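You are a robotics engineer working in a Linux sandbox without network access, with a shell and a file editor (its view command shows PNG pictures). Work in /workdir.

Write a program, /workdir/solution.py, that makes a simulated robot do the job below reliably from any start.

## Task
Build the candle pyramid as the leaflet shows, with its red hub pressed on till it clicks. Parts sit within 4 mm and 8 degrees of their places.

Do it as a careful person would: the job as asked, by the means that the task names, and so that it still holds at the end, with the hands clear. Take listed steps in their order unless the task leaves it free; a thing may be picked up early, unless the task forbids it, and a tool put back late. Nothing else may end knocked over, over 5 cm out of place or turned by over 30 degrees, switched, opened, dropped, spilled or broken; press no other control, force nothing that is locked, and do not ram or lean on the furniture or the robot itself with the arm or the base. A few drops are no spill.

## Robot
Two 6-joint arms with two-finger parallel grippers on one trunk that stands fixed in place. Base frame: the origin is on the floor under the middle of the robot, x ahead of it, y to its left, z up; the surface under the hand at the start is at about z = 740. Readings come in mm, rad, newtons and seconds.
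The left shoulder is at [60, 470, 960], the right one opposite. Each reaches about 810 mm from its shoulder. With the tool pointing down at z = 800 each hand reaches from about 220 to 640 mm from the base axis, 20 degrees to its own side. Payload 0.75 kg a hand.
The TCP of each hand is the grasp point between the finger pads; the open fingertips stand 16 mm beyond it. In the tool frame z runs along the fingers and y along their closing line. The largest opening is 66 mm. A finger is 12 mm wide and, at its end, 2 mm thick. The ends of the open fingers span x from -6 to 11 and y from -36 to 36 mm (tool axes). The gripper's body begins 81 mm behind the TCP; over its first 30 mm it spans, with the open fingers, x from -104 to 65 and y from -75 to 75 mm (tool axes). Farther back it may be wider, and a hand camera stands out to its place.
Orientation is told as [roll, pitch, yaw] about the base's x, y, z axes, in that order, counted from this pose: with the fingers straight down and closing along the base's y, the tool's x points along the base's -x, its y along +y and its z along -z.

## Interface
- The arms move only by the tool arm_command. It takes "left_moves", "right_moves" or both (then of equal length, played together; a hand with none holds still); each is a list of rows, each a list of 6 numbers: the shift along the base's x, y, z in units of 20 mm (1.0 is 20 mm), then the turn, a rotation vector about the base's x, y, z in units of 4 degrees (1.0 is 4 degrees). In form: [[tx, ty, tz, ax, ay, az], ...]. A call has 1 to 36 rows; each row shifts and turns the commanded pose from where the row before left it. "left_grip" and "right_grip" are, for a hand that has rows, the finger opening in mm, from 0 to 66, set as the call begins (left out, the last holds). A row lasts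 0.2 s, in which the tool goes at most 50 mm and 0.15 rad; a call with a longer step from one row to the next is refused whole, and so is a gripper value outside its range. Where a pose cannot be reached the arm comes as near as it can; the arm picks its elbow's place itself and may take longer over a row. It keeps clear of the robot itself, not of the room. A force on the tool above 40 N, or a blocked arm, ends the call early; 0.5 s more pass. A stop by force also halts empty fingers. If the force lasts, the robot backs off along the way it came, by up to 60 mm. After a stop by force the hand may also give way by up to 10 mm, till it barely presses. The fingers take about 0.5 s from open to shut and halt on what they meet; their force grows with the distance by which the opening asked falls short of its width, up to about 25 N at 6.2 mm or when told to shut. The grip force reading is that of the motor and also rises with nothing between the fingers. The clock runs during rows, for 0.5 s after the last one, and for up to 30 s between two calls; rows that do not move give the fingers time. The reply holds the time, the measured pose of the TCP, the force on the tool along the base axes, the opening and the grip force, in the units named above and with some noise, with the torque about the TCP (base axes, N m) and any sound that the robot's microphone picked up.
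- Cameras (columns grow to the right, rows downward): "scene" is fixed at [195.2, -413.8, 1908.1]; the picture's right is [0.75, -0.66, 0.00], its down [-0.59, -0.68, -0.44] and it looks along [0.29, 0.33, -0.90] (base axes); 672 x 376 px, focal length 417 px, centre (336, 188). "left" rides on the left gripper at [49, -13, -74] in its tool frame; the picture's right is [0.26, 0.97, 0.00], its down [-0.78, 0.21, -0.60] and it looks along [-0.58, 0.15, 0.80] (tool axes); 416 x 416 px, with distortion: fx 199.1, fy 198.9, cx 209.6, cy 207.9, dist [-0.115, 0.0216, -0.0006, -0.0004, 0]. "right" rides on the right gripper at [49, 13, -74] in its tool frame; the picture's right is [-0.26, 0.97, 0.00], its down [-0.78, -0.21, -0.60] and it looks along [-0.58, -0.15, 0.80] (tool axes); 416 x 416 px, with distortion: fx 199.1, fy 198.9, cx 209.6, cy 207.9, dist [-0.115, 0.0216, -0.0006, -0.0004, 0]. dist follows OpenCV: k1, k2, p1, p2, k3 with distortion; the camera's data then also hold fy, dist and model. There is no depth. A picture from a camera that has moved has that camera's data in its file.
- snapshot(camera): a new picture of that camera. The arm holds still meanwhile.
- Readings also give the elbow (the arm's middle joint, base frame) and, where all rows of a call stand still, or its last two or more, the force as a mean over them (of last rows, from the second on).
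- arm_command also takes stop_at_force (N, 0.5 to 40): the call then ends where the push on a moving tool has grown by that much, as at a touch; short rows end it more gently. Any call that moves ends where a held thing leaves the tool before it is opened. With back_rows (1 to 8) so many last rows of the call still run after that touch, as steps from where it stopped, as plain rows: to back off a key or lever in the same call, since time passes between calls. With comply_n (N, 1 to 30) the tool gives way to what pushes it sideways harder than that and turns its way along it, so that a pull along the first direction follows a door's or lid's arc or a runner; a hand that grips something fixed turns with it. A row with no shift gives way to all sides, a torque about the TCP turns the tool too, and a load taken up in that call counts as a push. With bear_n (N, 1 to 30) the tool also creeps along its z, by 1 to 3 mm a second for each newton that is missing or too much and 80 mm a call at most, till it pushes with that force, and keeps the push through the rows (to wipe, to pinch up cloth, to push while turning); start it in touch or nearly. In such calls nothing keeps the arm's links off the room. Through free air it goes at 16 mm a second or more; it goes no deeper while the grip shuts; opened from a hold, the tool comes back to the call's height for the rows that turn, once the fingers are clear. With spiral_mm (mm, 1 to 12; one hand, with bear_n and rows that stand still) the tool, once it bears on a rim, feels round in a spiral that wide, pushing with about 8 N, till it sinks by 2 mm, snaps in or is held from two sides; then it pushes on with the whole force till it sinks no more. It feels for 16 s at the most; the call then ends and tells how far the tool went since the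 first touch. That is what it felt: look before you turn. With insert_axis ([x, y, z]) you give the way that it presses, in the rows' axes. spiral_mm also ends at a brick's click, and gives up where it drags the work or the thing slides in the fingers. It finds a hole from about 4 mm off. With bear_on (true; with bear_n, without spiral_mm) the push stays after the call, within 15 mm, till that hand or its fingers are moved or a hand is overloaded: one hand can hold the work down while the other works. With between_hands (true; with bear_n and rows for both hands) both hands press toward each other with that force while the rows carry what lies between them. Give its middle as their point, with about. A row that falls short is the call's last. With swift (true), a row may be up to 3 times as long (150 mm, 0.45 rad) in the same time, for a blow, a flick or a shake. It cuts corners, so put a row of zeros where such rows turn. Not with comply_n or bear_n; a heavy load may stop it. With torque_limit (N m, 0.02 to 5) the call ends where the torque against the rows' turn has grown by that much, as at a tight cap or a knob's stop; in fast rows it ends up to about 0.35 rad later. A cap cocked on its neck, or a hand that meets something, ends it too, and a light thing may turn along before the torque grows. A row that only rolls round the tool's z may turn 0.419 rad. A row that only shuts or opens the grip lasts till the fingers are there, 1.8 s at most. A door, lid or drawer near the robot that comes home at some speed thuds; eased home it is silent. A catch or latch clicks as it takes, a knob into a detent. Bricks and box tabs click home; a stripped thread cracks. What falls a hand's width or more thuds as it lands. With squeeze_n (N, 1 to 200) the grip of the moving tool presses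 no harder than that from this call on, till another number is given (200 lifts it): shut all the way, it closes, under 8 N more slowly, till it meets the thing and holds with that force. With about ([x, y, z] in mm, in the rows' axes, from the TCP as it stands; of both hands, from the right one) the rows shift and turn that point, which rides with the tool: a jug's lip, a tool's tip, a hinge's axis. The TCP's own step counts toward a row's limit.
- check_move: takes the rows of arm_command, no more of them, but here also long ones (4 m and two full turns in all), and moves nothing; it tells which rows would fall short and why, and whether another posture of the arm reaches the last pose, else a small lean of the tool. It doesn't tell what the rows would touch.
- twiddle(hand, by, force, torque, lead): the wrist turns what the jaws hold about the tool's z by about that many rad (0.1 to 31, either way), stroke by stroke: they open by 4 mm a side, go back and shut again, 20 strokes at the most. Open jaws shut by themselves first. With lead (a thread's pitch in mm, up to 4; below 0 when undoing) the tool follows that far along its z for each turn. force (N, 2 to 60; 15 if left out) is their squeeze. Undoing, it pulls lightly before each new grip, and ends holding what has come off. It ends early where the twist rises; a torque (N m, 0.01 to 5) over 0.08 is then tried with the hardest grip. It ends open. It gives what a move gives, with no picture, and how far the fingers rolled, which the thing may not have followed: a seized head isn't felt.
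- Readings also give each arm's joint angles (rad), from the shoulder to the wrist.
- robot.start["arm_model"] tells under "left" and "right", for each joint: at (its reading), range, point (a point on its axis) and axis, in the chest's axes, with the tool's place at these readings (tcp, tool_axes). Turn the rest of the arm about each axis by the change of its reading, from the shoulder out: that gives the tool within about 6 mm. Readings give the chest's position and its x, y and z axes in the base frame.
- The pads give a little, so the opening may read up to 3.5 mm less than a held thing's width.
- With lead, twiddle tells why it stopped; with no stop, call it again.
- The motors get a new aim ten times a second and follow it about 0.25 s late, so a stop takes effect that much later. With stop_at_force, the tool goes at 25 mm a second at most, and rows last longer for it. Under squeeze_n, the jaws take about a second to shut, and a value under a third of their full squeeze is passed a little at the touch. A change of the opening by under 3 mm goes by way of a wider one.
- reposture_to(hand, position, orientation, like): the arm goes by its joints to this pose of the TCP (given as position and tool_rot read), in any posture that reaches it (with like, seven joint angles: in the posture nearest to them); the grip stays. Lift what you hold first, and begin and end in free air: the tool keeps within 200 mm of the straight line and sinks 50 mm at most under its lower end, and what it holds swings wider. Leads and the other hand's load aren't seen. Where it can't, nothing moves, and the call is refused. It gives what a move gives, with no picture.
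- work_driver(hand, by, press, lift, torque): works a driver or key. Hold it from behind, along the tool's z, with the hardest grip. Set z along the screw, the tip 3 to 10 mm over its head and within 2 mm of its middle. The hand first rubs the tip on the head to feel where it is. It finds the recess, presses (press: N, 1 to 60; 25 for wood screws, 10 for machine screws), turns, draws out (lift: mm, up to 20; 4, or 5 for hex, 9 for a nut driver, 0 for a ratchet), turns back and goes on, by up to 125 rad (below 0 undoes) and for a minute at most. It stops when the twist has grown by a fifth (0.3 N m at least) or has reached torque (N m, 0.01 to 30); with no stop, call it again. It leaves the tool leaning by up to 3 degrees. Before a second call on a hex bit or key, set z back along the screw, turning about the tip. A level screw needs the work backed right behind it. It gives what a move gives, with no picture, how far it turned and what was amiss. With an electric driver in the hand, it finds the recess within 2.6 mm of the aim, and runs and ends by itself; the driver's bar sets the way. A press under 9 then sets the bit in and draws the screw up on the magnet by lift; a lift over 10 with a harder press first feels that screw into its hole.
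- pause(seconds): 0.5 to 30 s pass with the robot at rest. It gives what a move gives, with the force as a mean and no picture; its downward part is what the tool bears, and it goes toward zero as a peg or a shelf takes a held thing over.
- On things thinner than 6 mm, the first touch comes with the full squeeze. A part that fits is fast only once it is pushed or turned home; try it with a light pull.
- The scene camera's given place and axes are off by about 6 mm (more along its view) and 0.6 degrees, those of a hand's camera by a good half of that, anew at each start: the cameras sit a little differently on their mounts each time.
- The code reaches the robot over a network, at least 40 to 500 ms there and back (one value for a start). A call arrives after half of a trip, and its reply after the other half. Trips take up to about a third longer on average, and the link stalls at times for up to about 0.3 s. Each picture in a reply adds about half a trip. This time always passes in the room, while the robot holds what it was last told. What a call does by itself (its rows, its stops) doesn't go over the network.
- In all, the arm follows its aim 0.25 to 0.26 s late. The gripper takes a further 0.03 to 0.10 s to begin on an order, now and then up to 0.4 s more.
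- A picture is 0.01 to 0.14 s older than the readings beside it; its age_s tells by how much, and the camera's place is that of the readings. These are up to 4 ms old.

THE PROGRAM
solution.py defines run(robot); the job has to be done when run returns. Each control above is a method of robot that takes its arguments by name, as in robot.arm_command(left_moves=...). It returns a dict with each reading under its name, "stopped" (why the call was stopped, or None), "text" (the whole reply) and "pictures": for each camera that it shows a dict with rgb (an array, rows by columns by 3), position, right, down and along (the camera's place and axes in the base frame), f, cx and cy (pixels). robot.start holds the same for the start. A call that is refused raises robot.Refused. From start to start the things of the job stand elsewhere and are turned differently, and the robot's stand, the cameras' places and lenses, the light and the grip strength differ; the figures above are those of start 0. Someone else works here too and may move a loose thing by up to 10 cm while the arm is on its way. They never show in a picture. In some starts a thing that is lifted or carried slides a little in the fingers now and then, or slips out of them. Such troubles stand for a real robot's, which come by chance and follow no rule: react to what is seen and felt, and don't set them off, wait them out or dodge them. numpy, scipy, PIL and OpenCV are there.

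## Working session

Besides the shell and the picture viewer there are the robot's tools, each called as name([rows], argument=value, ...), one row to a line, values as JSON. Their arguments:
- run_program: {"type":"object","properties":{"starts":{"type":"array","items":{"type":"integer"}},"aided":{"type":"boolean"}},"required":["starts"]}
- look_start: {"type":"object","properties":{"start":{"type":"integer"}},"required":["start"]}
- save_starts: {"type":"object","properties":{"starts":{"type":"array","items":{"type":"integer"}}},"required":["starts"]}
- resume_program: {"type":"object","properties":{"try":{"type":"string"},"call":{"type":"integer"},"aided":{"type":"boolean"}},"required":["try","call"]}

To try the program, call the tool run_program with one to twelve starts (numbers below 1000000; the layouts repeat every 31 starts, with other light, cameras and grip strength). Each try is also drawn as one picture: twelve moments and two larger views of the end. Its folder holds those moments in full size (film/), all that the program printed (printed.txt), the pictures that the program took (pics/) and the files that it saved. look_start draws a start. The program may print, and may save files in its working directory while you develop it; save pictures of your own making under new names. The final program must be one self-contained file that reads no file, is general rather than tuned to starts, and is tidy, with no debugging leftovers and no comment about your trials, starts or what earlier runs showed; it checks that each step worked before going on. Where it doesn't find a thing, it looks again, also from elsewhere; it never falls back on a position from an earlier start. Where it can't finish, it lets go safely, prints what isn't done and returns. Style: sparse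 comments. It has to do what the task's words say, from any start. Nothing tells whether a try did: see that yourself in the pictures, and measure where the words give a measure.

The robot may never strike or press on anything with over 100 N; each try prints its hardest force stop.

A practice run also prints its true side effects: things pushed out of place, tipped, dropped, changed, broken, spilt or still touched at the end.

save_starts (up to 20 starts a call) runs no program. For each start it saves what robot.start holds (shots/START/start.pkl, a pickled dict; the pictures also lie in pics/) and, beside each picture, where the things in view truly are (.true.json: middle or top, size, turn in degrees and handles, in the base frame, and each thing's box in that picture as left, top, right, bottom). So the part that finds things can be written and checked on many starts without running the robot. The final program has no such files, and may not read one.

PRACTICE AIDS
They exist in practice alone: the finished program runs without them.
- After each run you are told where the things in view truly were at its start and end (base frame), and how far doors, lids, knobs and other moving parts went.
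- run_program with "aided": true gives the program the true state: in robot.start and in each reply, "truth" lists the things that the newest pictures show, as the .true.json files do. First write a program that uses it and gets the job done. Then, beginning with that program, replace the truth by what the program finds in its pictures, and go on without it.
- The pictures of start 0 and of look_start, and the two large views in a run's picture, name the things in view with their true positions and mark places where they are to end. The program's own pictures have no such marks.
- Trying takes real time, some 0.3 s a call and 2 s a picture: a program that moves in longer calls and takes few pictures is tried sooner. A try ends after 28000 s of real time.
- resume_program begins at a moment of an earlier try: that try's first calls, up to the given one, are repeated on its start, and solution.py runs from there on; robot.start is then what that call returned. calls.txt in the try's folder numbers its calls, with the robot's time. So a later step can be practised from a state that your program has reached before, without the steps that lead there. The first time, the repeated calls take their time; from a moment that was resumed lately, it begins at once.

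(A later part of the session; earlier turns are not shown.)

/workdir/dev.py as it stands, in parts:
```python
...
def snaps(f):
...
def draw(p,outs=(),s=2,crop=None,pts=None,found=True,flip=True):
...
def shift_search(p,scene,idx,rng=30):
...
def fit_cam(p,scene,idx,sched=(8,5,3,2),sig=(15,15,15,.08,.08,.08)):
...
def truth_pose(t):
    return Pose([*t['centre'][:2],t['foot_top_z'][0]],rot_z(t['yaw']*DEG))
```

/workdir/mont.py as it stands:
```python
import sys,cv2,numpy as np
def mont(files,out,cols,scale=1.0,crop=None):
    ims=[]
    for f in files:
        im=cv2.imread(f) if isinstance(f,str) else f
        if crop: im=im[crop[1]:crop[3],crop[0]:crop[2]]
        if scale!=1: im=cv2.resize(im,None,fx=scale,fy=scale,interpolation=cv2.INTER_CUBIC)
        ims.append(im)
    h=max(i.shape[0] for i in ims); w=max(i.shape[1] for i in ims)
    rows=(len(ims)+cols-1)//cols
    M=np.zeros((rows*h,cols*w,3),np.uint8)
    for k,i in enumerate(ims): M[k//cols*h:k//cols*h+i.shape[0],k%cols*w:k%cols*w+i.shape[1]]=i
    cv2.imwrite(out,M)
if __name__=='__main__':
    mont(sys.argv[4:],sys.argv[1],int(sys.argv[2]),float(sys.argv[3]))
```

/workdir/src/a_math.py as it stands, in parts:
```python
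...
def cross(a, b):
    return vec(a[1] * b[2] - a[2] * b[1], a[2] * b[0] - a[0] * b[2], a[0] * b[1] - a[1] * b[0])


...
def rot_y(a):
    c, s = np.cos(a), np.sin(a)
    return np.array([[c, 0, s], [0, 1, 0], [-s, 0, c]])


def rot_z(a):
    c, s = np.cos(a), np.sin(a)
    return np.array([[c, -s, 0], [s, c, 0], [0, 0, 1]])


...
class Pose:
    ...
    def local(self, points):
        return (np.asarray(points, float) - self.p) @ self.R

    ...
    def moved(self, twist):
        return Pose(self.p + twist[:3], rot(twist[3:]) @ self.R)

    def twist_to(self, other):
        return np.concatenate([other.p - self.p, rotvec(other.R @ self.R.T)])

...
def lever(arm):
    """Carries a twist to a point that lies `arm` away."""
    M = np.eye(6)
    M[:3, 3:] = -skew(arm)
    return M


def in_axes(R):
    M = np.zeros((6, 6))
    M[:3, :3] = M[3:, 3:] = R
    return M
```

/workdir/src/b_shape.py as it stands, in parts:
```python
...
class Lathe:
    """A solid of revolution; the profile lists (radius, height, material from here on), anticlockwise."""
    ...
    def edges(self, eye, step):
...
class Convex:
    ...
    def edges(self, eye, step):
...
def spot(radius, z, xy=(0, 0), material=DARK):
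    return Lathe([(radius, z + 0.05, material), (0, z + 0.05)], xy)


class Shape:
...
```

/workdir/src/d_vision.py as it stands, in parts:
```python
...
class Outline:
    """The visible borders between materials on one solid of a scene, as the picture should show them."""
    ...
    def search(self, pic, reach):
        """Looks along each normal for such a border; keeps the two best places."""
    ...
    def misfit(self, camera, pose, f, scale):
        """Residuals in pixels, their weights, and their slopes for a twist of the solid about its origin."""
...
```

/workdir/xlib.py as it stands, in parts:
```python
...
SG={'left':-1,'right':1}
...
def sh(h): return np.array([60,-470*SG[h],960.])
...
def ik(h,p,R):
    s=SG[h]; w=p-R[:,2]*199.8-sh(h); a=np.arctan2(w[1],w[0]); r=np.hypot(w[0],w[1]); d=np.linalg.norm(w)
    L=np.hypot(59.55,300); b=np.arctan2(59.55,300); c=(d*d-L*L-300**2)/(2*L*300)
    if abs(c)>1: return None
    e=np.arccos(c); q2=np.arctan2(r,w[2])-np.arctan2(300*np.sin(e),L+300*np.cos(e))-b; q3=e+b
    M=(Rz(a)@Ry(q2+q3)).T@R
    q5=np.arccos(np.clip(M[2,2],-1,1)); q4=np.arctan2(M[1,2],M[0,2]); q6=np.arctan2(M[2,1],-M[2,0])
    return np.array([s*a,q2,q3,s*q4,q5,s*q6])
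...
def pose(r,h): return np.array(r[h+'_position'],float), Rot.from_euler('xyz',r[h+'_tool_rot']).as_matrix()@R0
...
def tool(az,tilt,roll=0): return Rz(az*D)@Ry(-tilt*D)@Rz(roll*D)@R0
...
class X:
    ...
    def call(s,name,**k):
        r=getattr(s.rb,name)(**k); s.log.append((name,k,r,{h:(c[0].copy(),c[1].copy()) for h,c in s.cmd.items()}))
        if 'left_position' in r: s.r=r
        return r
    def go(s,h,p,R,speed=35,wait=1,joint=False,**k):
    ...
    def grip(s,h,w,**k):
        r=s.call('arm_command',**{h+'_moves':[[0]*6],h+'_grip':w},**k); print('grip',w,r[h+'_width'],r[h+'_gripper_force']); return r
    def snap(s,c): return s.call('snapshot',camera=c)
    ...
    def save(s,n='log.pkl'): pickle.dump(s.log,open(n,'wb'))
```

View /workdir/v/a.png

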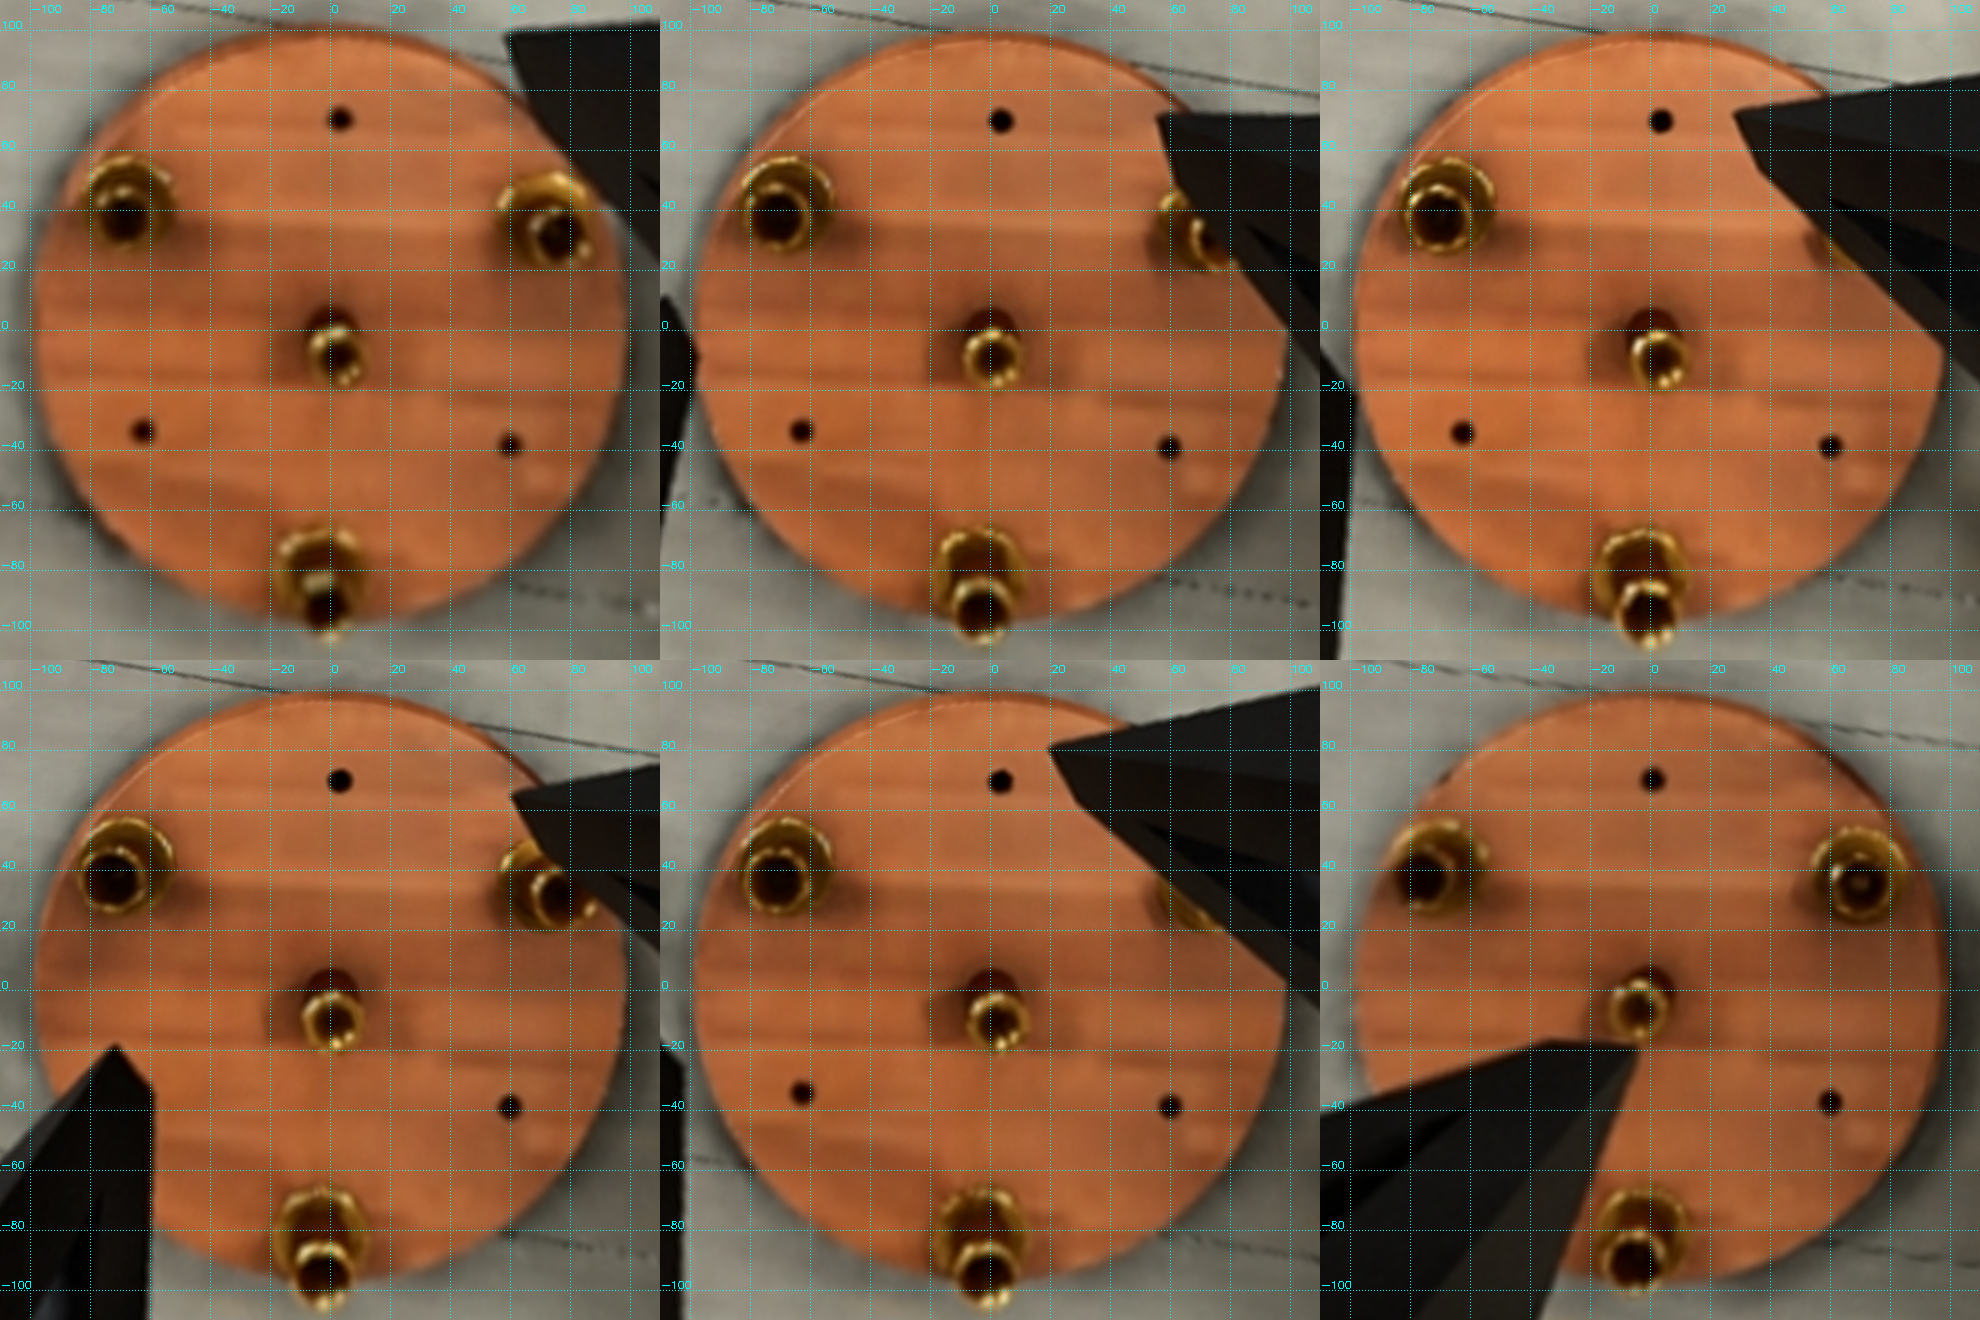

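```bash
cd /workdir; cat > ba.py <<'E'
from dev import *
from scipy.spatial import cKDTree
ring=lambda r,a0,n=3:[(r*np.cos((a0+360/n*k)*DEG),r*np.sin((a0+360/n*k)*DEG)) for k in range(n)]
def m_base(d):
    h=d['h']
    return Shape(Lathe([(0,0,WOOD),(100-d['c0'],0),(100,d['c0']),(100,h-d['ch']),(100-d['cr'],h),(0,h)]),
        Lathe([(d['br'],h,BRASS),(d['br'],40),(d['bh'],40,DARK),(0,40)]),
        *[spot(d['hr'],h,xy) for xy in ring(72,90)],
        *[Lathe([(d['d0'],h,BRASS),(d['dr'],h+d['dh']),(d['cu'],h+d['dh']),(d['cu'],d['ct']),(d['ci'],d['ct'],DARK),(0,d['ct'])],xy) for xy in ring(d['R'],30)])
def m_pillar(d):
    return Shape(Lathe([(0,0,CREAM),(d['pr'],0),(d['pr'],d['z0']),(8,d['z0']),(8,d['z0']+14),(6.5,d['z0']+17),(d['r1'],d['z0']+24),(d['r2'],d['b0'],RED),(d['r2'],d['b1'],CREAM),(d['r1'],d['z1']-24),(6.5,d['z1']-17),(8,d['z1']-14),(8,d['z1']),(d['pr'],d['z1']),(d['pr'],171),(2,174),(0,174)]))
def m_yoke(d):
    return Shape(Lathe([(0,0,GREEN),(d['c'],0),(d['c'],10),(d['ch'],10,DARK),(0,10)]),
        *[Lathe([(0,0,GREEN),(10,0),(10,10),(d['eh'],10,DARK),(0,10)],xy) for xy in ring(72,90)],
        *[box((d['c']-3,65),(-d['w'],d['w']),(d['z0'],d['z1']),GREEN,Pose(R=rot_z((90+120*k)*DEG))) for k in range(3)])
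MODELS=dict(base=[m_base,dict(h=20,c0=2,ch=3,cr=3,br=9,bh=5.5,hr=4.3,d0=14,dr=16,dh=2,cu=10,ct=36,ci=7.5,R=80)],
    pillar=[m_pillar,dict(pr=3.5,z0=12,z1=162,r1=7.5,r2=7.5,b0=80,b1=94)],
    yoke=[m_yoke,dict(c=13,ch=5,eh=5,w=6,z0=1,z1=9)])
def make(n): return MODELS[n][0](MODELS[n][1])
class Obj:
    def __init__(s,kind,pose,sig): s.kind=kind; s.pose=s.prior=pose; s.sig=np.array(sig,float)
def shape_slopes(p,o,pose,J,shapes):
    eye=pose.local(p.pose.p); g=J[:,:3]@pose.R; out=[]
    def near(sh):
        E=[pc.edges(eye,0.7) for pc in sh.pieces]; X,T=(np.concatenate(a) for a in zip(*E)); T=T/norm(T,axis=1,keepdims=True)
        k=cKDTree(X).query(o.points,4)[1]; d=X[k]-o.points[:,None]; d-=T[k]*(d*T[k]).sum(2,keepdims=True)
        cost=norm(d,axis=2)+3*np.abs((T[k]*g[:,None]).sum(2))/norm(g,axis=1)[:,None]
        d=d[np.arange(len(d)),cost.argmin(1)]; return (d*g).sum(1)*(norm(d,axis=1)<0.45)
    return np.stack([near(sh)/0.15 for sh in shapes],1)
def bundle(groups,free,reach=2.5,camsig=(15,15,15,.08,.08,.08),shsig=2,bias=0.15):
    "groups: [(pictures, objects)]; free: kinds whose shape is refined"
    SH={n:make(n) for n in MODELS}; ix={}; n=0; PS={}
    for k in free:
        f,d=MODELS[k]; ix[k]=slice(n,n+len(d)); n+=len(d); PS[k]=[f({**d,a:d[a]+0.15}) for a in d]
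    ns=n
    for P,O in groups:
        for o in O+P: ix[id(o)]=slice(n,n+6); n+=6
    H=np.zeros((n,n)); g=np.zeros(n); H[range(ns),range(ns)]=1/shsig**2; R={}
    for P,O in groups:
        for o in O:
            i=ix[id(o)]; H[i,i]+=np.diag(1/o.sig**2); g[i]+=o.prior.twist_to(o.pose)/o.sig**2
        scene=[(SH[o.kind],o.pose) for o in O]
        for p in P:
            i=ix[id(p)]; s=np.array(getattr(p,'sig',camsig)); H[i,i]+=np.diag(1/s**2); g[i]+=getattr(p,'prior',p.told).twist_to(p.pose)/s**2; p.outs=[]; p.info=np.zeros((6,6))
            sc=scene+getattr(p,'extra',[])
            for k,ob in enumerate(O):
                if norm(ob.pose.p-p.pose.p)>getattr(ob,'far',600): continue
                o=Outline(p,sc,k); o.search(p,reach)
                if len(o.points)<8: continue
                p.outs.append(o)
                r,w,J=o.misfit(p.pose,ob.pose,p.f[0],reach/3); R.setdefault(ob.kind,[]).extend(r[w>0]); w=w*3
                cols=[J,-J@lever(ob.pose.p-p.pose.p)]; idx=np.r_[ix[id(ob)],i]; p.info+=cols[1].T*w@cols[1]
                if ob.kind in free: cols.append(shape_slopes(p,o,ob.pose,J,PS[ob.kind])); idx=np.r_[idx,ix[ob.kind]]
                A=np.concatenate(cols,1); aw=A.T@w; den=w.sum()+1/bias**2
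                H[np.ix_(idx,idx)]+=A.T*w@A-np.outer(aw,aw)/den; g[idx]+=A.T@(w*r)-aw*(w@r)/den
    C=np.linalg.inv(H); dx=-C@g
    for k in free:
        d=MODELS[k][1]
        for a,v in zip(d,dx[ix[k]]): d[a]=round(float(d[a]+np.clip(v,-1.5,1.5)),2)
        print(k,' '.join('%s=%.1f(%.1f)'%(a,d[a],s) for a,s in zip(d,np.sqrt(np.diag(C)[ix[k]]))))
    for P,O in groups:
        for o in O+P: o.pose=o.pose.moved(dx[ix[id(o)]]); o.cov=C[ix[id(o)],ix[id(o)]]
    print({k:(len(v),round(float(np.median(v)),2),round(float(np.median(np.abs(v))),2)) for k,v in R.items()})
def load(run):
    P=snaps(f'runs/{run}/log.pkl'); O=[]
    for t in P[0].truth:
        k=t['name'].split()[-1]
        if k in MODELS and t['tilt']<1: O.append(Obj(k,truth_pose(t),[.3,.3,.05 if k!='pillar' else .3,1e-4,1e-4,.3*DEG] if k!='pillar' else [.4,.4,.3,.005,.005,1e-3]))
    return P,O
E
cat > t2.py <<'E'
from ba import *
G=[]
for run in ('007_start3','007_start40','007_start52'):
    P,O=load(run); P=[p for p in P[4:-12] if p.name!='scene']
    for o in O:
        if o.kind=='yoke':
            pass
    sc=[(make(o.kind),o.pose) for o in O]; good=[]
    for p in P:
        shift_search(p,sc,[0]); a=fit_cam(p,sc,[0],(8,5)); a=fit_cam(p,sc,range(len(sc)),(8,6,4,3))
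        p.q=a
        if a[0]>0.45*a[1]: good.append(p)
    print(run,len(P),len(good),[round(p.q[0]/p.q[1],1) for p in P][:0]); G.append((good,O))
pickle.dump(G,open('g1.pkl','wb'))
mont([draw(p,p.outs,1.5) for p in (G[0][0][3],G[0][0][45],G[1][0][10],G[1][0][50],G[2][0][10],G[2][0][50])],'v/a.png',3)
E
time python3 t2.py
```

```text
007_start3 67 49 []
007_start40 74 55 []
007_start52 71 54 []
real	0m51.755s
user	0m48.081s
sys	0m3.490s
```

View /workdir/v/a.png

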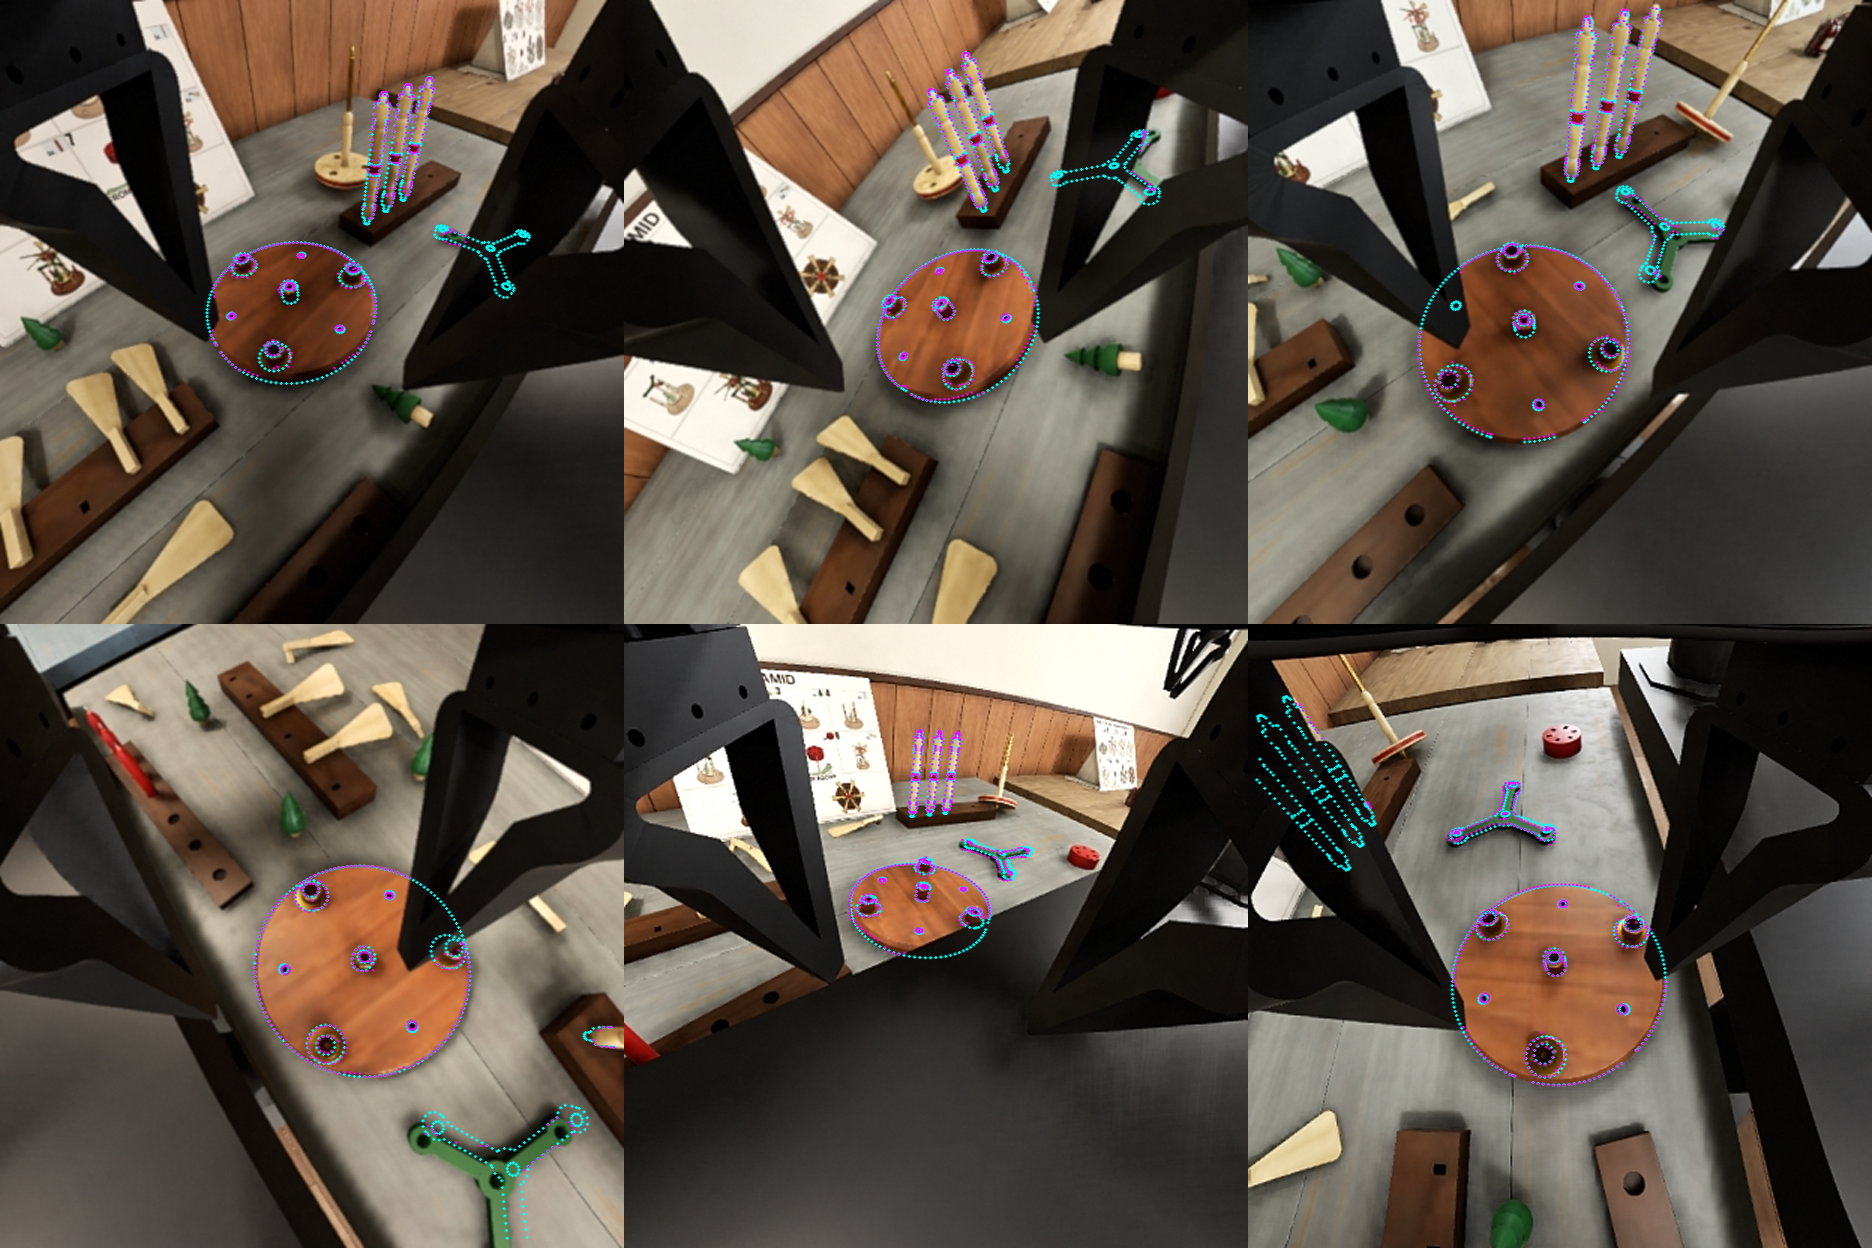

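```bash
cd /workdir; python3 - <<'E'
import re
s=open('ba.py').read()
s=s.replace("O.append(Obj(k,truth_pose(t),","O.append(Obj(k,truth_pose(t)*Pose([0,-18*(k=='yoke'),0]),")
open('ba.py','w').write(s)
E
cat > t3.py <<'E'
from ba import *
G=pickle.load(open('g1.pkl','rb'))
for P,O in G:
    for o in O:
        if o.kind=='yoke': o.pose=o.prior=o.pose*Pose([0,-18,0])
    sc=[(make(o.kind),o.pose) for o in O]
    for p in P: fit_cam(p,sc,range(len(sc)),(5,3))
for it in range(5): bundle(G,['base','pillar','yoke'] if it else [],reach=3 if it<3 else 2)
pickle.dump((G,{k:v[1] for k,v in MODELS.items()}),open('g2.pkl','wb'))
for P,O in G: print([(o.kind[0],(o.prior.twist_to(o.pose)/[1,1,1,DEG,DEG,DEG]).round(1).tolist()) for o in O])
E
time python3 t3.py
```

```text
{'base': (39408, 0.0, 0.39), 'pillar': (20106, -0.16, 0.39), 'yoke': (12823, -0.25, 0.62)}
base h=19.7(0.1) c0=2.2(0.2) ch=3.7(0.1) cr=3.1(0.1) br=8.8(0.0) bh=5.4(0.0) hr=4.2(0.0) d0=13.9(0.1) dr=16.1(0.0) dh=1.9(0.1) cu=9.5(0.0) ct=35.9(0.1) ci=7.5(0.0) R=79.9(0.0)
pillar pr=3.6(0.0) z0=12.1(0.1) z1=161.9(0.0) r1=7.3(0.0) r2=7.8(0.0) b0=80.9(0.1) b1=92.6(0.1)
yoke c=13.7(0.1) ch=5.8(0.1) eh=5.2(0.0) w=6.0(0.0) z0=0.6(0.1) z1=9.8(0.1)
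{'base': (39517, -0.07, 0.36), 'pillar': (20147, -0.19, 0.39), 'yoke': (12856, -0.29, 0.58)}
base h=19.6(0.1) c0=2.4(0.2) ch=4.2(0.1) cr=3.1(0.1) br=8.8(0.0) bh=5.4(0.0) hr=4.1(0.0) d0=13.8(0.2) dr=16.2(0.0) dh=1.9(0.1) cu=9.0(0.0) ct=36.0(0.1) ci=7.4(0.0) R=79.8(0.0)
pillar pr=3.7(0.0) z0=12.1(0.1) z1=161.9(0.0) r1=7.2(0.0) r2=7.9(0.0) b0=80.9(0.1) b1=92.2(0.1)
yoke c=14.3(0.1) ch=6.3(0.1) eh=5.4(0.0) w=6.1(0.0) z0=0.5(0.1) z1=9.9(0.1)
{'base': (39549, -0.11, 0.34), 'pillar': (20161, -0.16, 0.3), 'yoke': (12651, -0.17, 0.47)}
base h=19.4(0.1) c0=2.6(0.2) ch=4.6(0.1) cr=3.1(0.1) br=8.8(0.0) bh=5.4(0.0) hr=4.1(0.0) d0=13.6(0.3) dr=16.3(0.0) dh=2.0(0.1) cu=8.6(0.1) ct=36.1(0.1) ci=7.4(0.0) R=79.6(0.0)
pillar pr=3.8(0.0) z0=12.1(0.1) z1=161.9(0.1) r1=7.2(0.0) r2=8.0(0.0) b0=81.0(0.1) b1=92.2(0.1)
yoke c=14.7(0.1) ch=6.6(0.1) eh=5.5(0.1) w=6.2(0.0) z0=0.4(0.1) z1=9.9(0.1)
{'base': (38691, -0.13, 0.31), 'pillar': (19598, -0.16, 0.27), 'yoke': (11913, -0.14, 0.38)}
base h=19.2(0.1) c0=2.6(0.2) ch=4.8(0.1) cr=3.1(0.0) br=8.8(0.0) bh=5.5(0.0) hr=4.1(0.0) d0=13.2(0.3) dr=16.3(0.0) dh=2.1(0.1) cu=8.3(0.1) ct=36.2(0.1) ci=7.4(0.0) R=79.5(0.0)
pillar pr=3.8(0.0) z0=12.1(0.1) z1=161.8(0.1) r1=7.2(0.0) r2=8.0(0.0) b0=81.0(0.1) b1=92.2(0.1)
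yoke c=15.0(0.1) ch=6.7(0.1) eh=5.6(0.1) w=6.2(0.0) z0=0.4(0.1) z1=9.8(0.1)
{'base': (38829, -0.1, 0.3), 'pillar': (19564, -0.14, 0.25), 'yoke': (12015, -0.11, 0.36)}
[('b', [0.1, 0.8, -0.1, 0.0, -0.0, 0.3]), ('p', [-0.3, -0.3, 0.9, 0.1, 0.1, -0.0]), ('p', [-0.4, -0.3, 0.9, 0.2, 0.1, -0.0]), ('p', [-0.5, -0.6, 0.9, 0.2, 0.1, -0.0]), ('y', [0.4, -0.1, -0.0, 0.0, 0.0, 0.0])]
[('b', [-0.0, 0.9, -0.1, 0.0, 0.0, 0.1]), ('p', [-0.2, -0.2, 1.1, 0.1, 0.2, -0.0]), ('p', [-0.2, -0.3, 1.2, 0.2, 0.2, -0.0]), ('p', [-0.2, -0.3, 1.1, 0.3, 0.3, -0.0]), ('y', [0.5, -0.5, -0.0, 0.0, 0.0, 0.1])]
[('b', [-0.5, 1.1, -0.0, -0.0, 0.0, -0.1]), ('p', [0.5, -0.1, 0.6, 0.1, 0.4, -0.0]), ('p', [0.6, 0.1, 0.7, 0.1, 0.4, -0.0]), ('p', [0.1, 0.1, 0.7, 0.1, 0.3, -0.0]), ('y', [-0.2, -1.3, -0.0, 0.0, 0.0, -0.0])]
real	2m56.042s
user	2m50.674s
sys	0m2.203s
```

```bash
cd /workdir; cat > t4.py <<'E'
from ba import *
import xlib
G,_=pickle.load(open('g2.pkl','rb'))
def chain(h,q):
    s=xlib.SG[h]; S=xlib.sh(h); A=rot_z(s*q[0]); ax=[s*EZ,A[:,1]]; pt=[S,S]; A=A@rot_y(q[1]); E=S+A@[59.55,0,300]; ax.append(A[:,1]); pt.append(E)
    A=A@rot_y(q[2]); W=E+A@[0,0,300]; ax.append(s*A[:,2]); A=A@rot_z(s*q[3]); ax.append(A[:,1]); A=A@rot_y(q[4]); ax.append(s*A[:,2]); A=A@rot_z(s*q[5]); pt+=[W,W,W]
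    return np.array(ax),np.array(pt),Pose(W+A[:,2]*199.8,A)
def gtorque(h,q):
    ax,pt,T=chain(h,q); S,E,W=pt[1],pt[2],pt[3]
    M=[(1,0.8,(S+E)/2),(2,0.55,(E+W)/2),(4,0.3,W+T.R[:,2]*30),(5,0.6,T([-15,0,-110]))]
    return np.array([sum(m*9.81e-3*ax[j]@cross(c-pt[j],-EZ) for k,m,c in M if k>=j) for j in range(6)])
for P,O in G:
  for h in HANDS:
    D=[]
    for p in P:
        if p.name!=h: continue
        q=xlib.ik(h,*xlib.pose(p.reading,h)); ax,pt,T=chain(h,q)
        J=np.array([np.r_[cross(a,p.told.p-c),a] for a,c in zip(ax,pt)]).T
        C=np.linalg.inv(p.info+np.diag(1/np.array([15,15,15,.08,.08,.08])**2))*4
        D.append((p.told.twist_to(p.pose),J,in_axes(T.R),gtorque(h,q),C,q,p))
    def fit(cols,sig,show=False):
        A=[cols(d) for d in D]; w=np.ones(len(D))
        for it in range(6):
            Ws=[np.linalg.inv(d[4]+np.diag(np.array([.3,.3,.3,.001,.001,.001])**2))*k for d,k in zip(D,w)]
            H=np.diag(1/np.array(sig)**2)+sum(a.T@W@a for a,W in zip(A,Ws)); x=np.linalg.solve(H,sum(a.T@W@d[0] for a,W,d in zip(A,Ws,D)))
            R=np.array([d[0]-a@x for a,d in zip(A,D)]); chi=np.array([r@W@r/k for r,W,k in zip(R,Ws,w)]); w=1/(1+chi/(2*np.median(chi)))
        return x,R,np.median(chi)
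    U=[1,1,1,DEG,DEG,DEG]
    print(h,len(D),'raw',np.mean([d[0] for d in D],0)/U,np.std([d[0] for d in D],0)/U)
    m=[3,3,3,.01,.01,.01]
    for name,cols,sig in [('mount',lambda d:d[2],[10]*3+[.1]*3),('off+mount',lambda d:np.c_[d[1],d[2]],[.05]*6+m),('+grav',lambda d:np.c_[d[1],d[2],d[1]*d[3]],[.05]*6+m+[.01,.01,.01,.1,.1,.1]),
       ('+sgn',lambda d:np.c_[d[1],d[2],d[1]*d[3],d[1]*np.tanh(d[3]/.05)],[.05]*6+m+[.01,.01,.01,.1,.1,.1]+[.02]*6),
       ('+scale',lambda d:np.c_[d[1],d[2],d[1]*d[3],d[1]*d[5]],[.05]*6+m+[.01,.01,.01,.1,.1,.1]+[.02]*6),
       ('+base',lambda d:np.c_[d[1],d[2],d[1]*d[3],lever(d[6].told.p-xlib.sh(h))],[.05]*6+m+[.01,.01,.01,.1,.1,.1]+[5,5,5,.02,.02,.02])]:
        x,R,chi=fit(cols,sig); print('  ',name,'chi %.1f'%chi,np.median(np.abs(R),0)*1.5/U,(x/np.where(np.array(sig)<1,DEG,1)).round(1).tolist() if name!='mount' else '')
E
python3 t4.py
```

```text
left 24 raw [-0.75  1.53 -0.68  1.45 -0.68 -1.09] [1.2  0.96 1.   0.4  0.33 0.43]
   mount chi 148.9 [0.73 0.75 1.04 0.67 0.63 0.75] 
   off+mount chi 1.9 [0.76 0.49 0.48 0.09 0.1  0.06] [0.5, 0.2, -0.2, -1.8, 0.6, -0.2, 1.5, -0.5, 0.4, 0.5, 0.3, 0.0]
   +grav chi 1.4 [0.66 0.54 0.71 0.09 0.06 0.06] [0.5, 0.4, -0.1, -1.9, 0.6, -0.1, 1.7, -0.4, 0.5, 0.5, 0.2, 0.0, 0.0, -0.0, -0.0, 0.1, 0.1, -0.4]
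   +sgn chi 1.5 [0.63 0.55 0.73 0.09 0.06 0.06] [0.5, 0.3, -0.1, -1.9, 0.6, -0.1, 1.7, -0.4, 0.5, 0.5, 0.2, 0.0, 0.0, -0.0, -0.0, -0.7, -0.1, -0.5, 0.0, 0.1, -0.0, 0.1, 0.0, 0.0]
   +scale chi 0.8 [0.64 0.35 0.66 0.09 0.09 0.07] [0.2, -0.3, -1.3, -1.8, 0.7, -0.1, 1.1, -0.5, 1.7, 0.5, 0.2, 0.0, 0.0, 0.1, 0.1, 0.2, -0.3, 0.6, 0.2, 0.1, 0.4, -0.1, 0.1, 0.0]
   +base chi 1.3 [0.79 0.43 0.88 0.09 0.09 0.06] [0.5, -0.2, 0.0, -1.9, 0.7, -0.1, 1.9, -0.6, 0.3, 0.5, 0.2, 0.0, 0.0, -0.0, -0.0, -0.1, -0.0, -0.2, 1.0, -0.7, -0.7, 0.3, 0.2, -0.1]
right 25 raw [ 9.1  -7.65  1.18 -1.72  2.91  1.58] [3.23 1.19 2.55 0.89 0.78 0.82]
   mount chi 698.1 [6.12 7.97 3.73 2.17 1.49 0.5 ] 
   off+mount chi 4.6 [0.84 1.37 0.56 0.2  0.19 0.1 ] [-1.4, -0.1, -0.5, 2.2, 2.9, -3.2, -2.2, 2.7, 4.0, 0.3, 0.2, -0.2]
   +grav chi 3.5 [1.02 1.28 0.61 0.21 0.2  0.08] [-1.4, -0.1, -0.7, 2.1, 3.0, -3.3, -2.2, 3.0, 4.6, 0.2, 0.2, -0.2, 0.0, -0.0, 0.1, 0.6, 0.5, 2.2]
   +sgn chi 3.8 [0.98 1.31 0.57 0.22 0.18 0.08] [-1.4, -0.1, -0.6, 2.1, 3.0, -3.3, -2.2, 3.0, 4.5, 0.2, 0.2, -0.2, 0.0, -0.0, 0.1, 0.4, 0.6, 2.3, 0.0, -0.0, -0.1, 0.0, -0.0, 0.0]
   +scale chi 3.2 [1.1  1.33 0.68 0.21 0.21 0.08] [-1.1, -0.5, -2.1, 2.1, 2.3, -3.1, -2.1, 2.3, 4.8, 0.2, 0.1, -0.2, 0.0, 0.0, 0.2, 1.2, 1.2, 3.3, -0.2, 0.3, 0.6, 0.2, 0.6, -0.1]
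   +base chi 1.6 [0.33 0.67 0.45 0.09 0.06 0.07] [-0.6, -1.1, -0.2, 2.1, 3.3, -2.6, 0.1, 3.1, 2.8, 0.0, -0.2, -0.2, 0.0, 0.0, -0.0, -0.3, -0.3, -1.5, 8.9, -1.8, -2.2, -0.4, 0.6, -0.1]
left 25 raw [-3.26  2.79  1.09 -1.81  0.47  2.05] [1.63 1.47 1.27 0.29 0.38 0.28]
   mount chi 73.9 [1.14 0.8  2.09 0.47 0.7  0.43] 
   off+mount chi 6.2 [1.52 0.78 2.   0.19 0.15 0.08] [-0.4, -0.7, 1.1, 1.4, -1.5, 1.0, 2.5, -0.8, -1.4, -0.1, -0.6, -0.1]
   +grav chi 4.1 [1.64 0.72 1.87 0.19 0.2  0.11] [-0.5, -1.2, 1.5, 1.4, -1.5, 1.0, 2.1, -0.7, -1.0, -0.1, -0.5, -0.1, 0.0, 0.1, -0.1, -0.1, -0.1, -1.4]
   +sgn chi 4.2 [1.64 0.7  1.69 0.18 0.18 0.11] [-0.5, -1.0, 1.4, 1.4, -1.5, 1.0, 2.2, -0.7, -1.1, -0.1, -0.5, -0.1, 0.0, 0.1, -0.1, -0.2, -0.4, -0.2, 0.0, -0.2, 0.2, 0.0, 0.1, -0.1]
   +scale chi 3.1 [1.79 0.58 1.81 0.21 0.25 0.11] [-0.9, -1.6, 0.7, 1.5, -1.1, 1.0, 1.4, -0.7, 0.4, -0.2, -0.5, -0.0, 0.0, 0.1, 0.0, -0.4, -0.7, -0.5, 0.4, 0.2, 0.3, -0.1, -0.1, 0.0]
   +base chi 2.3 [0.69 0.61 1.19 0.15 0.13 0.07] [-0.3, 0.2, 0.6, 1.6, -1.5, 1.1, 1.3, -0.2, -0.9, 0.0, -0.4, -0.1, 0.0, 0.0, -0.0, -0.2, 0.1, -1.4, -1.7, 4.1, 0.7, -0.2, -0.5, 0.0]
right 30 raw [-5.28  2.4   2.34  2.01  0.44  0.39] [1.42 1.52 2.23 0.23 0.32 0.25]
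   mount chi 552.9 [4.53 2.1  4.85 1.54 1.49 0.28] 
   off+mount chi 4.9 [1.35 1.06 1.12 0.16 0.2  0.08] [0.1, -0.4, 0.7, 1.2, -1.7, -0.2, 2.4, 1.3, -1.4, -0.4, -0.2, -0.1]
   +grav chi 3.7 [0.72 0.83 0.93 0.19 0.16 0.08] [0.2, -1.2, 2.2, 1.1, -1.8, -0.2, 2.0, 1.5, -0.7, -0.3, -0.2, -0.1, 0.0, 0.1, -0.4, 0.5, 0.4, -2.2]
   +sgn chi 3.4 [0.75 0.9  0.91 0.19 0.17 0.08] [0.2, -1.1, 1.9, 1.1, -1.8, -0.2, 1.9, 1.5, -0.6, -0.3, -0.2, -0.1, 0.0, 0.1, -0.4, 0.1, 0.7, 0.2, 0.0, -0.2, 0.3, 0.1, -0.0, -0.1]
   +scale chi 2.8 [0.73 0.63 0.95 0.14 0.17 0.08] [-0.6, -0.8, 1.4, 1.1, -1.2, -0.2, 1.3, 1.6, 1.0, -0.3, -0.1, -0.0, 0.0, -0.0, -0.2, -0.1, 0.1, -3.6, 0.7, 0.5, 0.0, -0.0, -0.2, 0.1]
   +base chi 1.5 [0.62 0.67 0.91 0.13 0.14 0.06] [-0.4, -0.4, 1.3, 1.1, -2.0, -0.8, 1.5, 1.2, -1.3, -0.1, -0.1, -0.1, 0.0, 0.0, -0.2, 0.2, -0.1, -0.7, -6.9, 0.5, 0.8, -0.1, -0.0, -0.1]
left 25 raw [ 4.7   5.02  4.65 -0.53  2.39  1.22] [2.59 2.27 2.38 0.78 0.42 0.61]
   mount chi 421.8 [3.8  5.26 1.17 1.48 1.39 0.54] 
   off+mount chi 3.7 [1.83 1.06 1.36 0.14 0.18 0.11] [-1.3, -0.3, 0.4, 2.9, 0.4, -1.3, -1.5, 1.9, -3.5, 0.1, -0.2, -0.0]
   +grav chi 3.4 [1.95 1.05 1.09 0.13 0.19 0.11] [-1.3, -0.5, 0.4, 2.9, 0.4, -1.3, -1.8, 1.8, -3.2, 0.1, -0.2, -0.0, 0.0, 0.0, 0.0, 0.1, -0.4, 0.9]
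   +sgn chi 3.2 [1.95 0.94 1.09 0.14 0.17 0.1 ] [-1.3, -0.4, 0.3, 2.9, 0.4, -1.3, -1.8, 1.8, -3.3, 0.1, -0.2, -0.0, 0.0, 0.0, 0.0, -0.3, -0.2, -0.2, 0.0, -0.1, 0.1, 0.1, -0.0, 0.1]
   +scale chi 2.6 [1.4  0.82 1.17 0.13 0.16 0.12] [-1.9, -0.8, -0.9, 3.0, 0.4, -1.3, -2.3, 1.7, -1.9, 0.0, -0.2, 0.0, 0.0, 0.0, 0.2, -0.7, -0.3, -2.4, 0.5, 0.7, 0.5, -0.3, 0.3, 0.2]
   +base chi 2.2 [1.41 0.82 0.88 0.12 0.24 0.11] [-0.7, 0.4, 0.0, 2.9, 0.4, -0.8, -3.0, 0.4, -2.9, 0.0, -0.1, 0.0, 0.0, -0.0, -0.0, -0.1, 0.1, 1.2, 3.9, 5.7, 0.4, -0.3, 0.0, 0.1]
right 29 raw [-2.27  3.38  3.77  0.52  0.3  -0.91] [1.9  1.99 2.21 0.22 0.51 0.2 ]
   mount chi 134.0 [2.35 2.34 1.92 0.63 0.69 0.13] 
   off+mount chi 5.2 [1.23 0.92 0.79 0.13 0.18 0.08] [0.1, 0.3, -0.1, 0.6, -0.5, 1.1, -0.4, 1.4, -4.6, 0.2, -0.1, -0.0]
   +grav chi 5.0 [1.09 0.83 0.88 0.14 0.15 0.09] [0.1, -0.1, 0.5, 0.5, -0.6, 1.1, -0.5, 1.5, -4.5, 0.2, -0.1, -0.0, 0.0, 0.0, -0.2, 0.3, 0.1, -1.8]
   +sgn chi 4.9 [1.1  0.82 0.85 0.15 0.17 0.09] [0.1, -0.1, 0.5, 0.5, -0.6, 1.1, -0.5, 1.5, -4.4, 0.2, -0.1, -0.0, 0.0, 0.0, -0.2, 0.2, 0.2, -1.3, 0.0, -0.0, 0.1, 0.0, -0.0, -0.0]
   +scale chi 3.1 [1.23 0.75 1.03 0.17 0.14 0.11] [-0.4, -0.2, -0.1, 0.6, -0.1, 1.1, -1.1, 1.4, -3.0, 0.2, -0.1, -0.0, 0.0, 0.0, -0.1, -0.2, -0.2, -2.2, 0.5, 0.1, 0.1, -0.2, -0.1, 0.0]
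   +base chi 2.3 [0.79 0.94 0.77 0.13 0.11 0.1 ] [-0.3, 0.6, -0.3, 0.5, -0.7, 0.7, -0.6, 1.3, -4.7, 0.4, -0.0, -0.0, 0.0, -0.0, 0.0, -0.0, -0.2, 0.1, -4.9, 0.6, 0.7, 0.1, 0.0, -0.1]
```

```bash
cd /workdir; cat > solution.py <<'E'
import sys; sys.path.insert(0,'/workdir')
from xlib import *
import io,contextlib
def run(robot):
  x=X(robot); rng=np.random.default_rng(int(x.r['pictures']['scene']['f']*10))
  with contextlib.redirect_stdout(open('out.txt','w')):
    park={h:(np.array([260,-420*SG[h],1060]),tool(10*SG[h],10)) for h in SG}
    for h in SG: x.go(h,*park[h],joint=True)
    x.snap('scene')
    for h,p,R in (('left',[380,330,900],tool(-20,-15)),('right',[380,-80,1000],tool(50,20))):
        x.go(h,p,R,joint=True); x.call('pause',seconds=3)
        for w in (66,50,30,15,0):
            x.grip(h,w); x.call('pause',seconds=0.5); x.snap(h)
        x.grip(h,40)
    x.go('right',*park['right'],joint=True)
    h='left'
    for p0,R in (([420,60,1010],tool(-50,35)),([400,100,860],tool(-45,20)),([470,0,860],tool(-50,55))):
        p0=np.array(p0,float); x.go(h,p0,R,joint=True); p=p0.copy()
        for i in range(45):
            d=rng.normal(size=3)*rng.choice([2,5,10]); p=p0+(p-p0)*0.7+d
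            x.go(h,p,R,wait=i%2,speed=12)
            if i%9==8: x.go(h,p,R,wait=0); x.go(h,p,R,wait=0)
    x.save()
E
```

```text
(no output)
```

run_program(starts=[40,52])

```text
start 40: the program ran to its end; ended at 238 s after 209 calls; force stops 0; side effects: none; picture: runs/008_start40/film.png
truly, at the start (base frame, mm): pyramid base middle [316.0, -6.0, 760.0], turned -178.0 degrees; turntable middle [421.0, -478.0, 835.0], turned -39.0 degrees; little fir tree middle [510.0, 138.0, 772.0], turned 107.0 degrees; pyramid candle middle [220.0, 397.0, 782.0], turned -83.0 degrees; little fir tree middle [340.0, 389.0, 772.0], turned 154.0 degrees; pyramid candle middle [225.0, 352.0, 782.0], turned -83.0 degrees; little fir tree middle [345.0, 157.0, 772.0], turned -43.0 degrees; pyramid candle middle [230.0, 307.0, 782.0], turned -83.0 degrees; turned pillar middle [449.0, -180.0, 841.0], turned -91.0 degrees; turned pillar middle [448.0, -225.0, 841.0], turned -91.0 degrees; turned pillar middle [447.0, -270.0, 841.0], turned -91.0 degrees; three-armed yoke middle [321.0, -224.0, 745.0], turned -93.0 degrees; pyramid vane middle [560.0, 430.0, 747.0], turned -4.0 degrees; pyramid vane middle [567.0, 242.0, 747.0], turned 69.0 degrees; pyramid vane middle [458.0, 315.0, 765.0], turned 0.0 degrees; pyramid vane middle [500.0, -34.0, 747.0], turned 86.0 degrees
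truly, at the end (base frame, mm): pyramid base middle [316.0, -6.0, 760.0], turned -178.0 degrees; turntable middle [421.0, -478.0, 835.0], turned -39.0 degrees; little fir tree middle [510.0, 138.0, 772.0], turned 107.0 degrees; pyramid candle middle [220.0, 397.0, 782.0], turned -83.0 degrees; little fir tree middle [340.0, 389.0, 772.0], turned 154.0 degrees; pyramid candle middle [225.0, 352.0, 782.0], turned -83.0 degrees; little fir tree middle [345.0, 157.0, 772.0], turned -43.0 degrees; pyramid candle middle [230.0, 307.0, 782.0], turned -83.0 degrees; turned pillar middle [449.0, -180.0, 841.0], turned -91.0 degrees; turned pillar middle [448.0, -225.0, 841.0], turned -91.0 degrees; turned pillar middle [447.0, -270.0, 841.0], turned -91.0 degrees; three-armed yoke middle [321.0, -224.0, 745.0], turned -93.0 degrees; pyramid vane middle [560.0, 430.0, 747.0], turned -4.0 degrees; pyramid vane middle [567.0, 242.0, 747.0], turned 69.0 degrees; pyramid vane middle [458.0, 315.0, 765.0], turned 0.0 degrees; pyramid vane middle [500.0, -34.0, 747.0], turned 86.0 degrees

start 52: the program ran to its end; ended at 238 s after 199 calls; force stops 0; side effects: none; picture: runs/008_start52/film.png
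truly, at the start (base frame, mm): pyramid base middle [316.0, -43.0, 760.0], turned 172.0 degrees; turntable middle [604.0, -498.0, 835.0], turned -125.0 degrees; little fir tree middle [346.0, 414.0, 772.0], turned -21.0 degrees; pyramid candle middle [222.0, 369.0, 782.0], turned -80.0 degrees; little fir tree middle [352.0, 149.0, 772.0], turned 60.0 degrees; pyramid candle middle [230.0, 325.0, 782.0], turned -80.0 degrees; little fir tree middle [573.0, 281.0, 772.0], turned -144.0 degrees; pyramid candle middle [238.0, 280.0, 782.0], turned -80.0 degrees; turned pillar middle [595.0, -212.0, 841.0], turned -96.0 degrees; turned pillar middle [590.0, -257.0, 841.0], turned -96.0 degrees; turned pillar middle [586.0, -302.0, 841.0], turned -96.0 degrees; three-armed yoke middle [379.0, -288.0, 745.0], turned 174.0 degrees; pyramid vane middle [458.0, 365.0, 765.0], turned 0.0 degrees; pyramid vane middle [458.0, 315.0, 765.0], turned 0.0 degrees; pyramid vane middle [465.0, 474.0, 747.0], turned 53.0 degrees; pyramid vane middle [458.0, 215.0, 765.0], turned 0.0 degrees
truly, at the end (base frame, mm): pyramid base middle [316.0, -43.0, 760.0], turned 172.0 degrees; turntable middle [604.0, -498.0, 835.0], turned -125.0 degrees; little fir tree middle [346.0, 414.0, 772.0], turned -21.0 degrees; pyramid candle middle [222.0, 369.0, 782.0], turned -80.0 degrees; little fir tree middle [352.0, 149.0, 772.0], turned 60.0 degrees; pyramid candle middle [230.0, 325.0, 782.0], turned -80.0 degrees; little fir tree middle [573.0, 281.0, 772.0], turned -144.0 degrees; pyramid candle middle [238.0, 280.0, 782.0], turned -80.0 degrees; turned pillar middle [595.0, -212.0, 841.0], turned -96.0 degrees; turned pillar middle [590.0, -257.0, 841.0], turned -96.0 degrees; turned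 pillar middle [586.0, -302.0, 841.0], turned -96.0 degrees; three-armed yoke middle [379.0, -288.0, 745.0], turned 174.0 degrees; pyramid vane middle [458.0, 365.0, 765.0], turned 0.0 degrees; pyramid vane middle [458.0, 315.0, 765.0], turned 0.0 degrees; pyramid vane middle [465.0, 474.0, 747.0], turned 53.0 degrees; pyramid vane middle [458.0, 215.0, 765.0], turned 0.0 degrees
```

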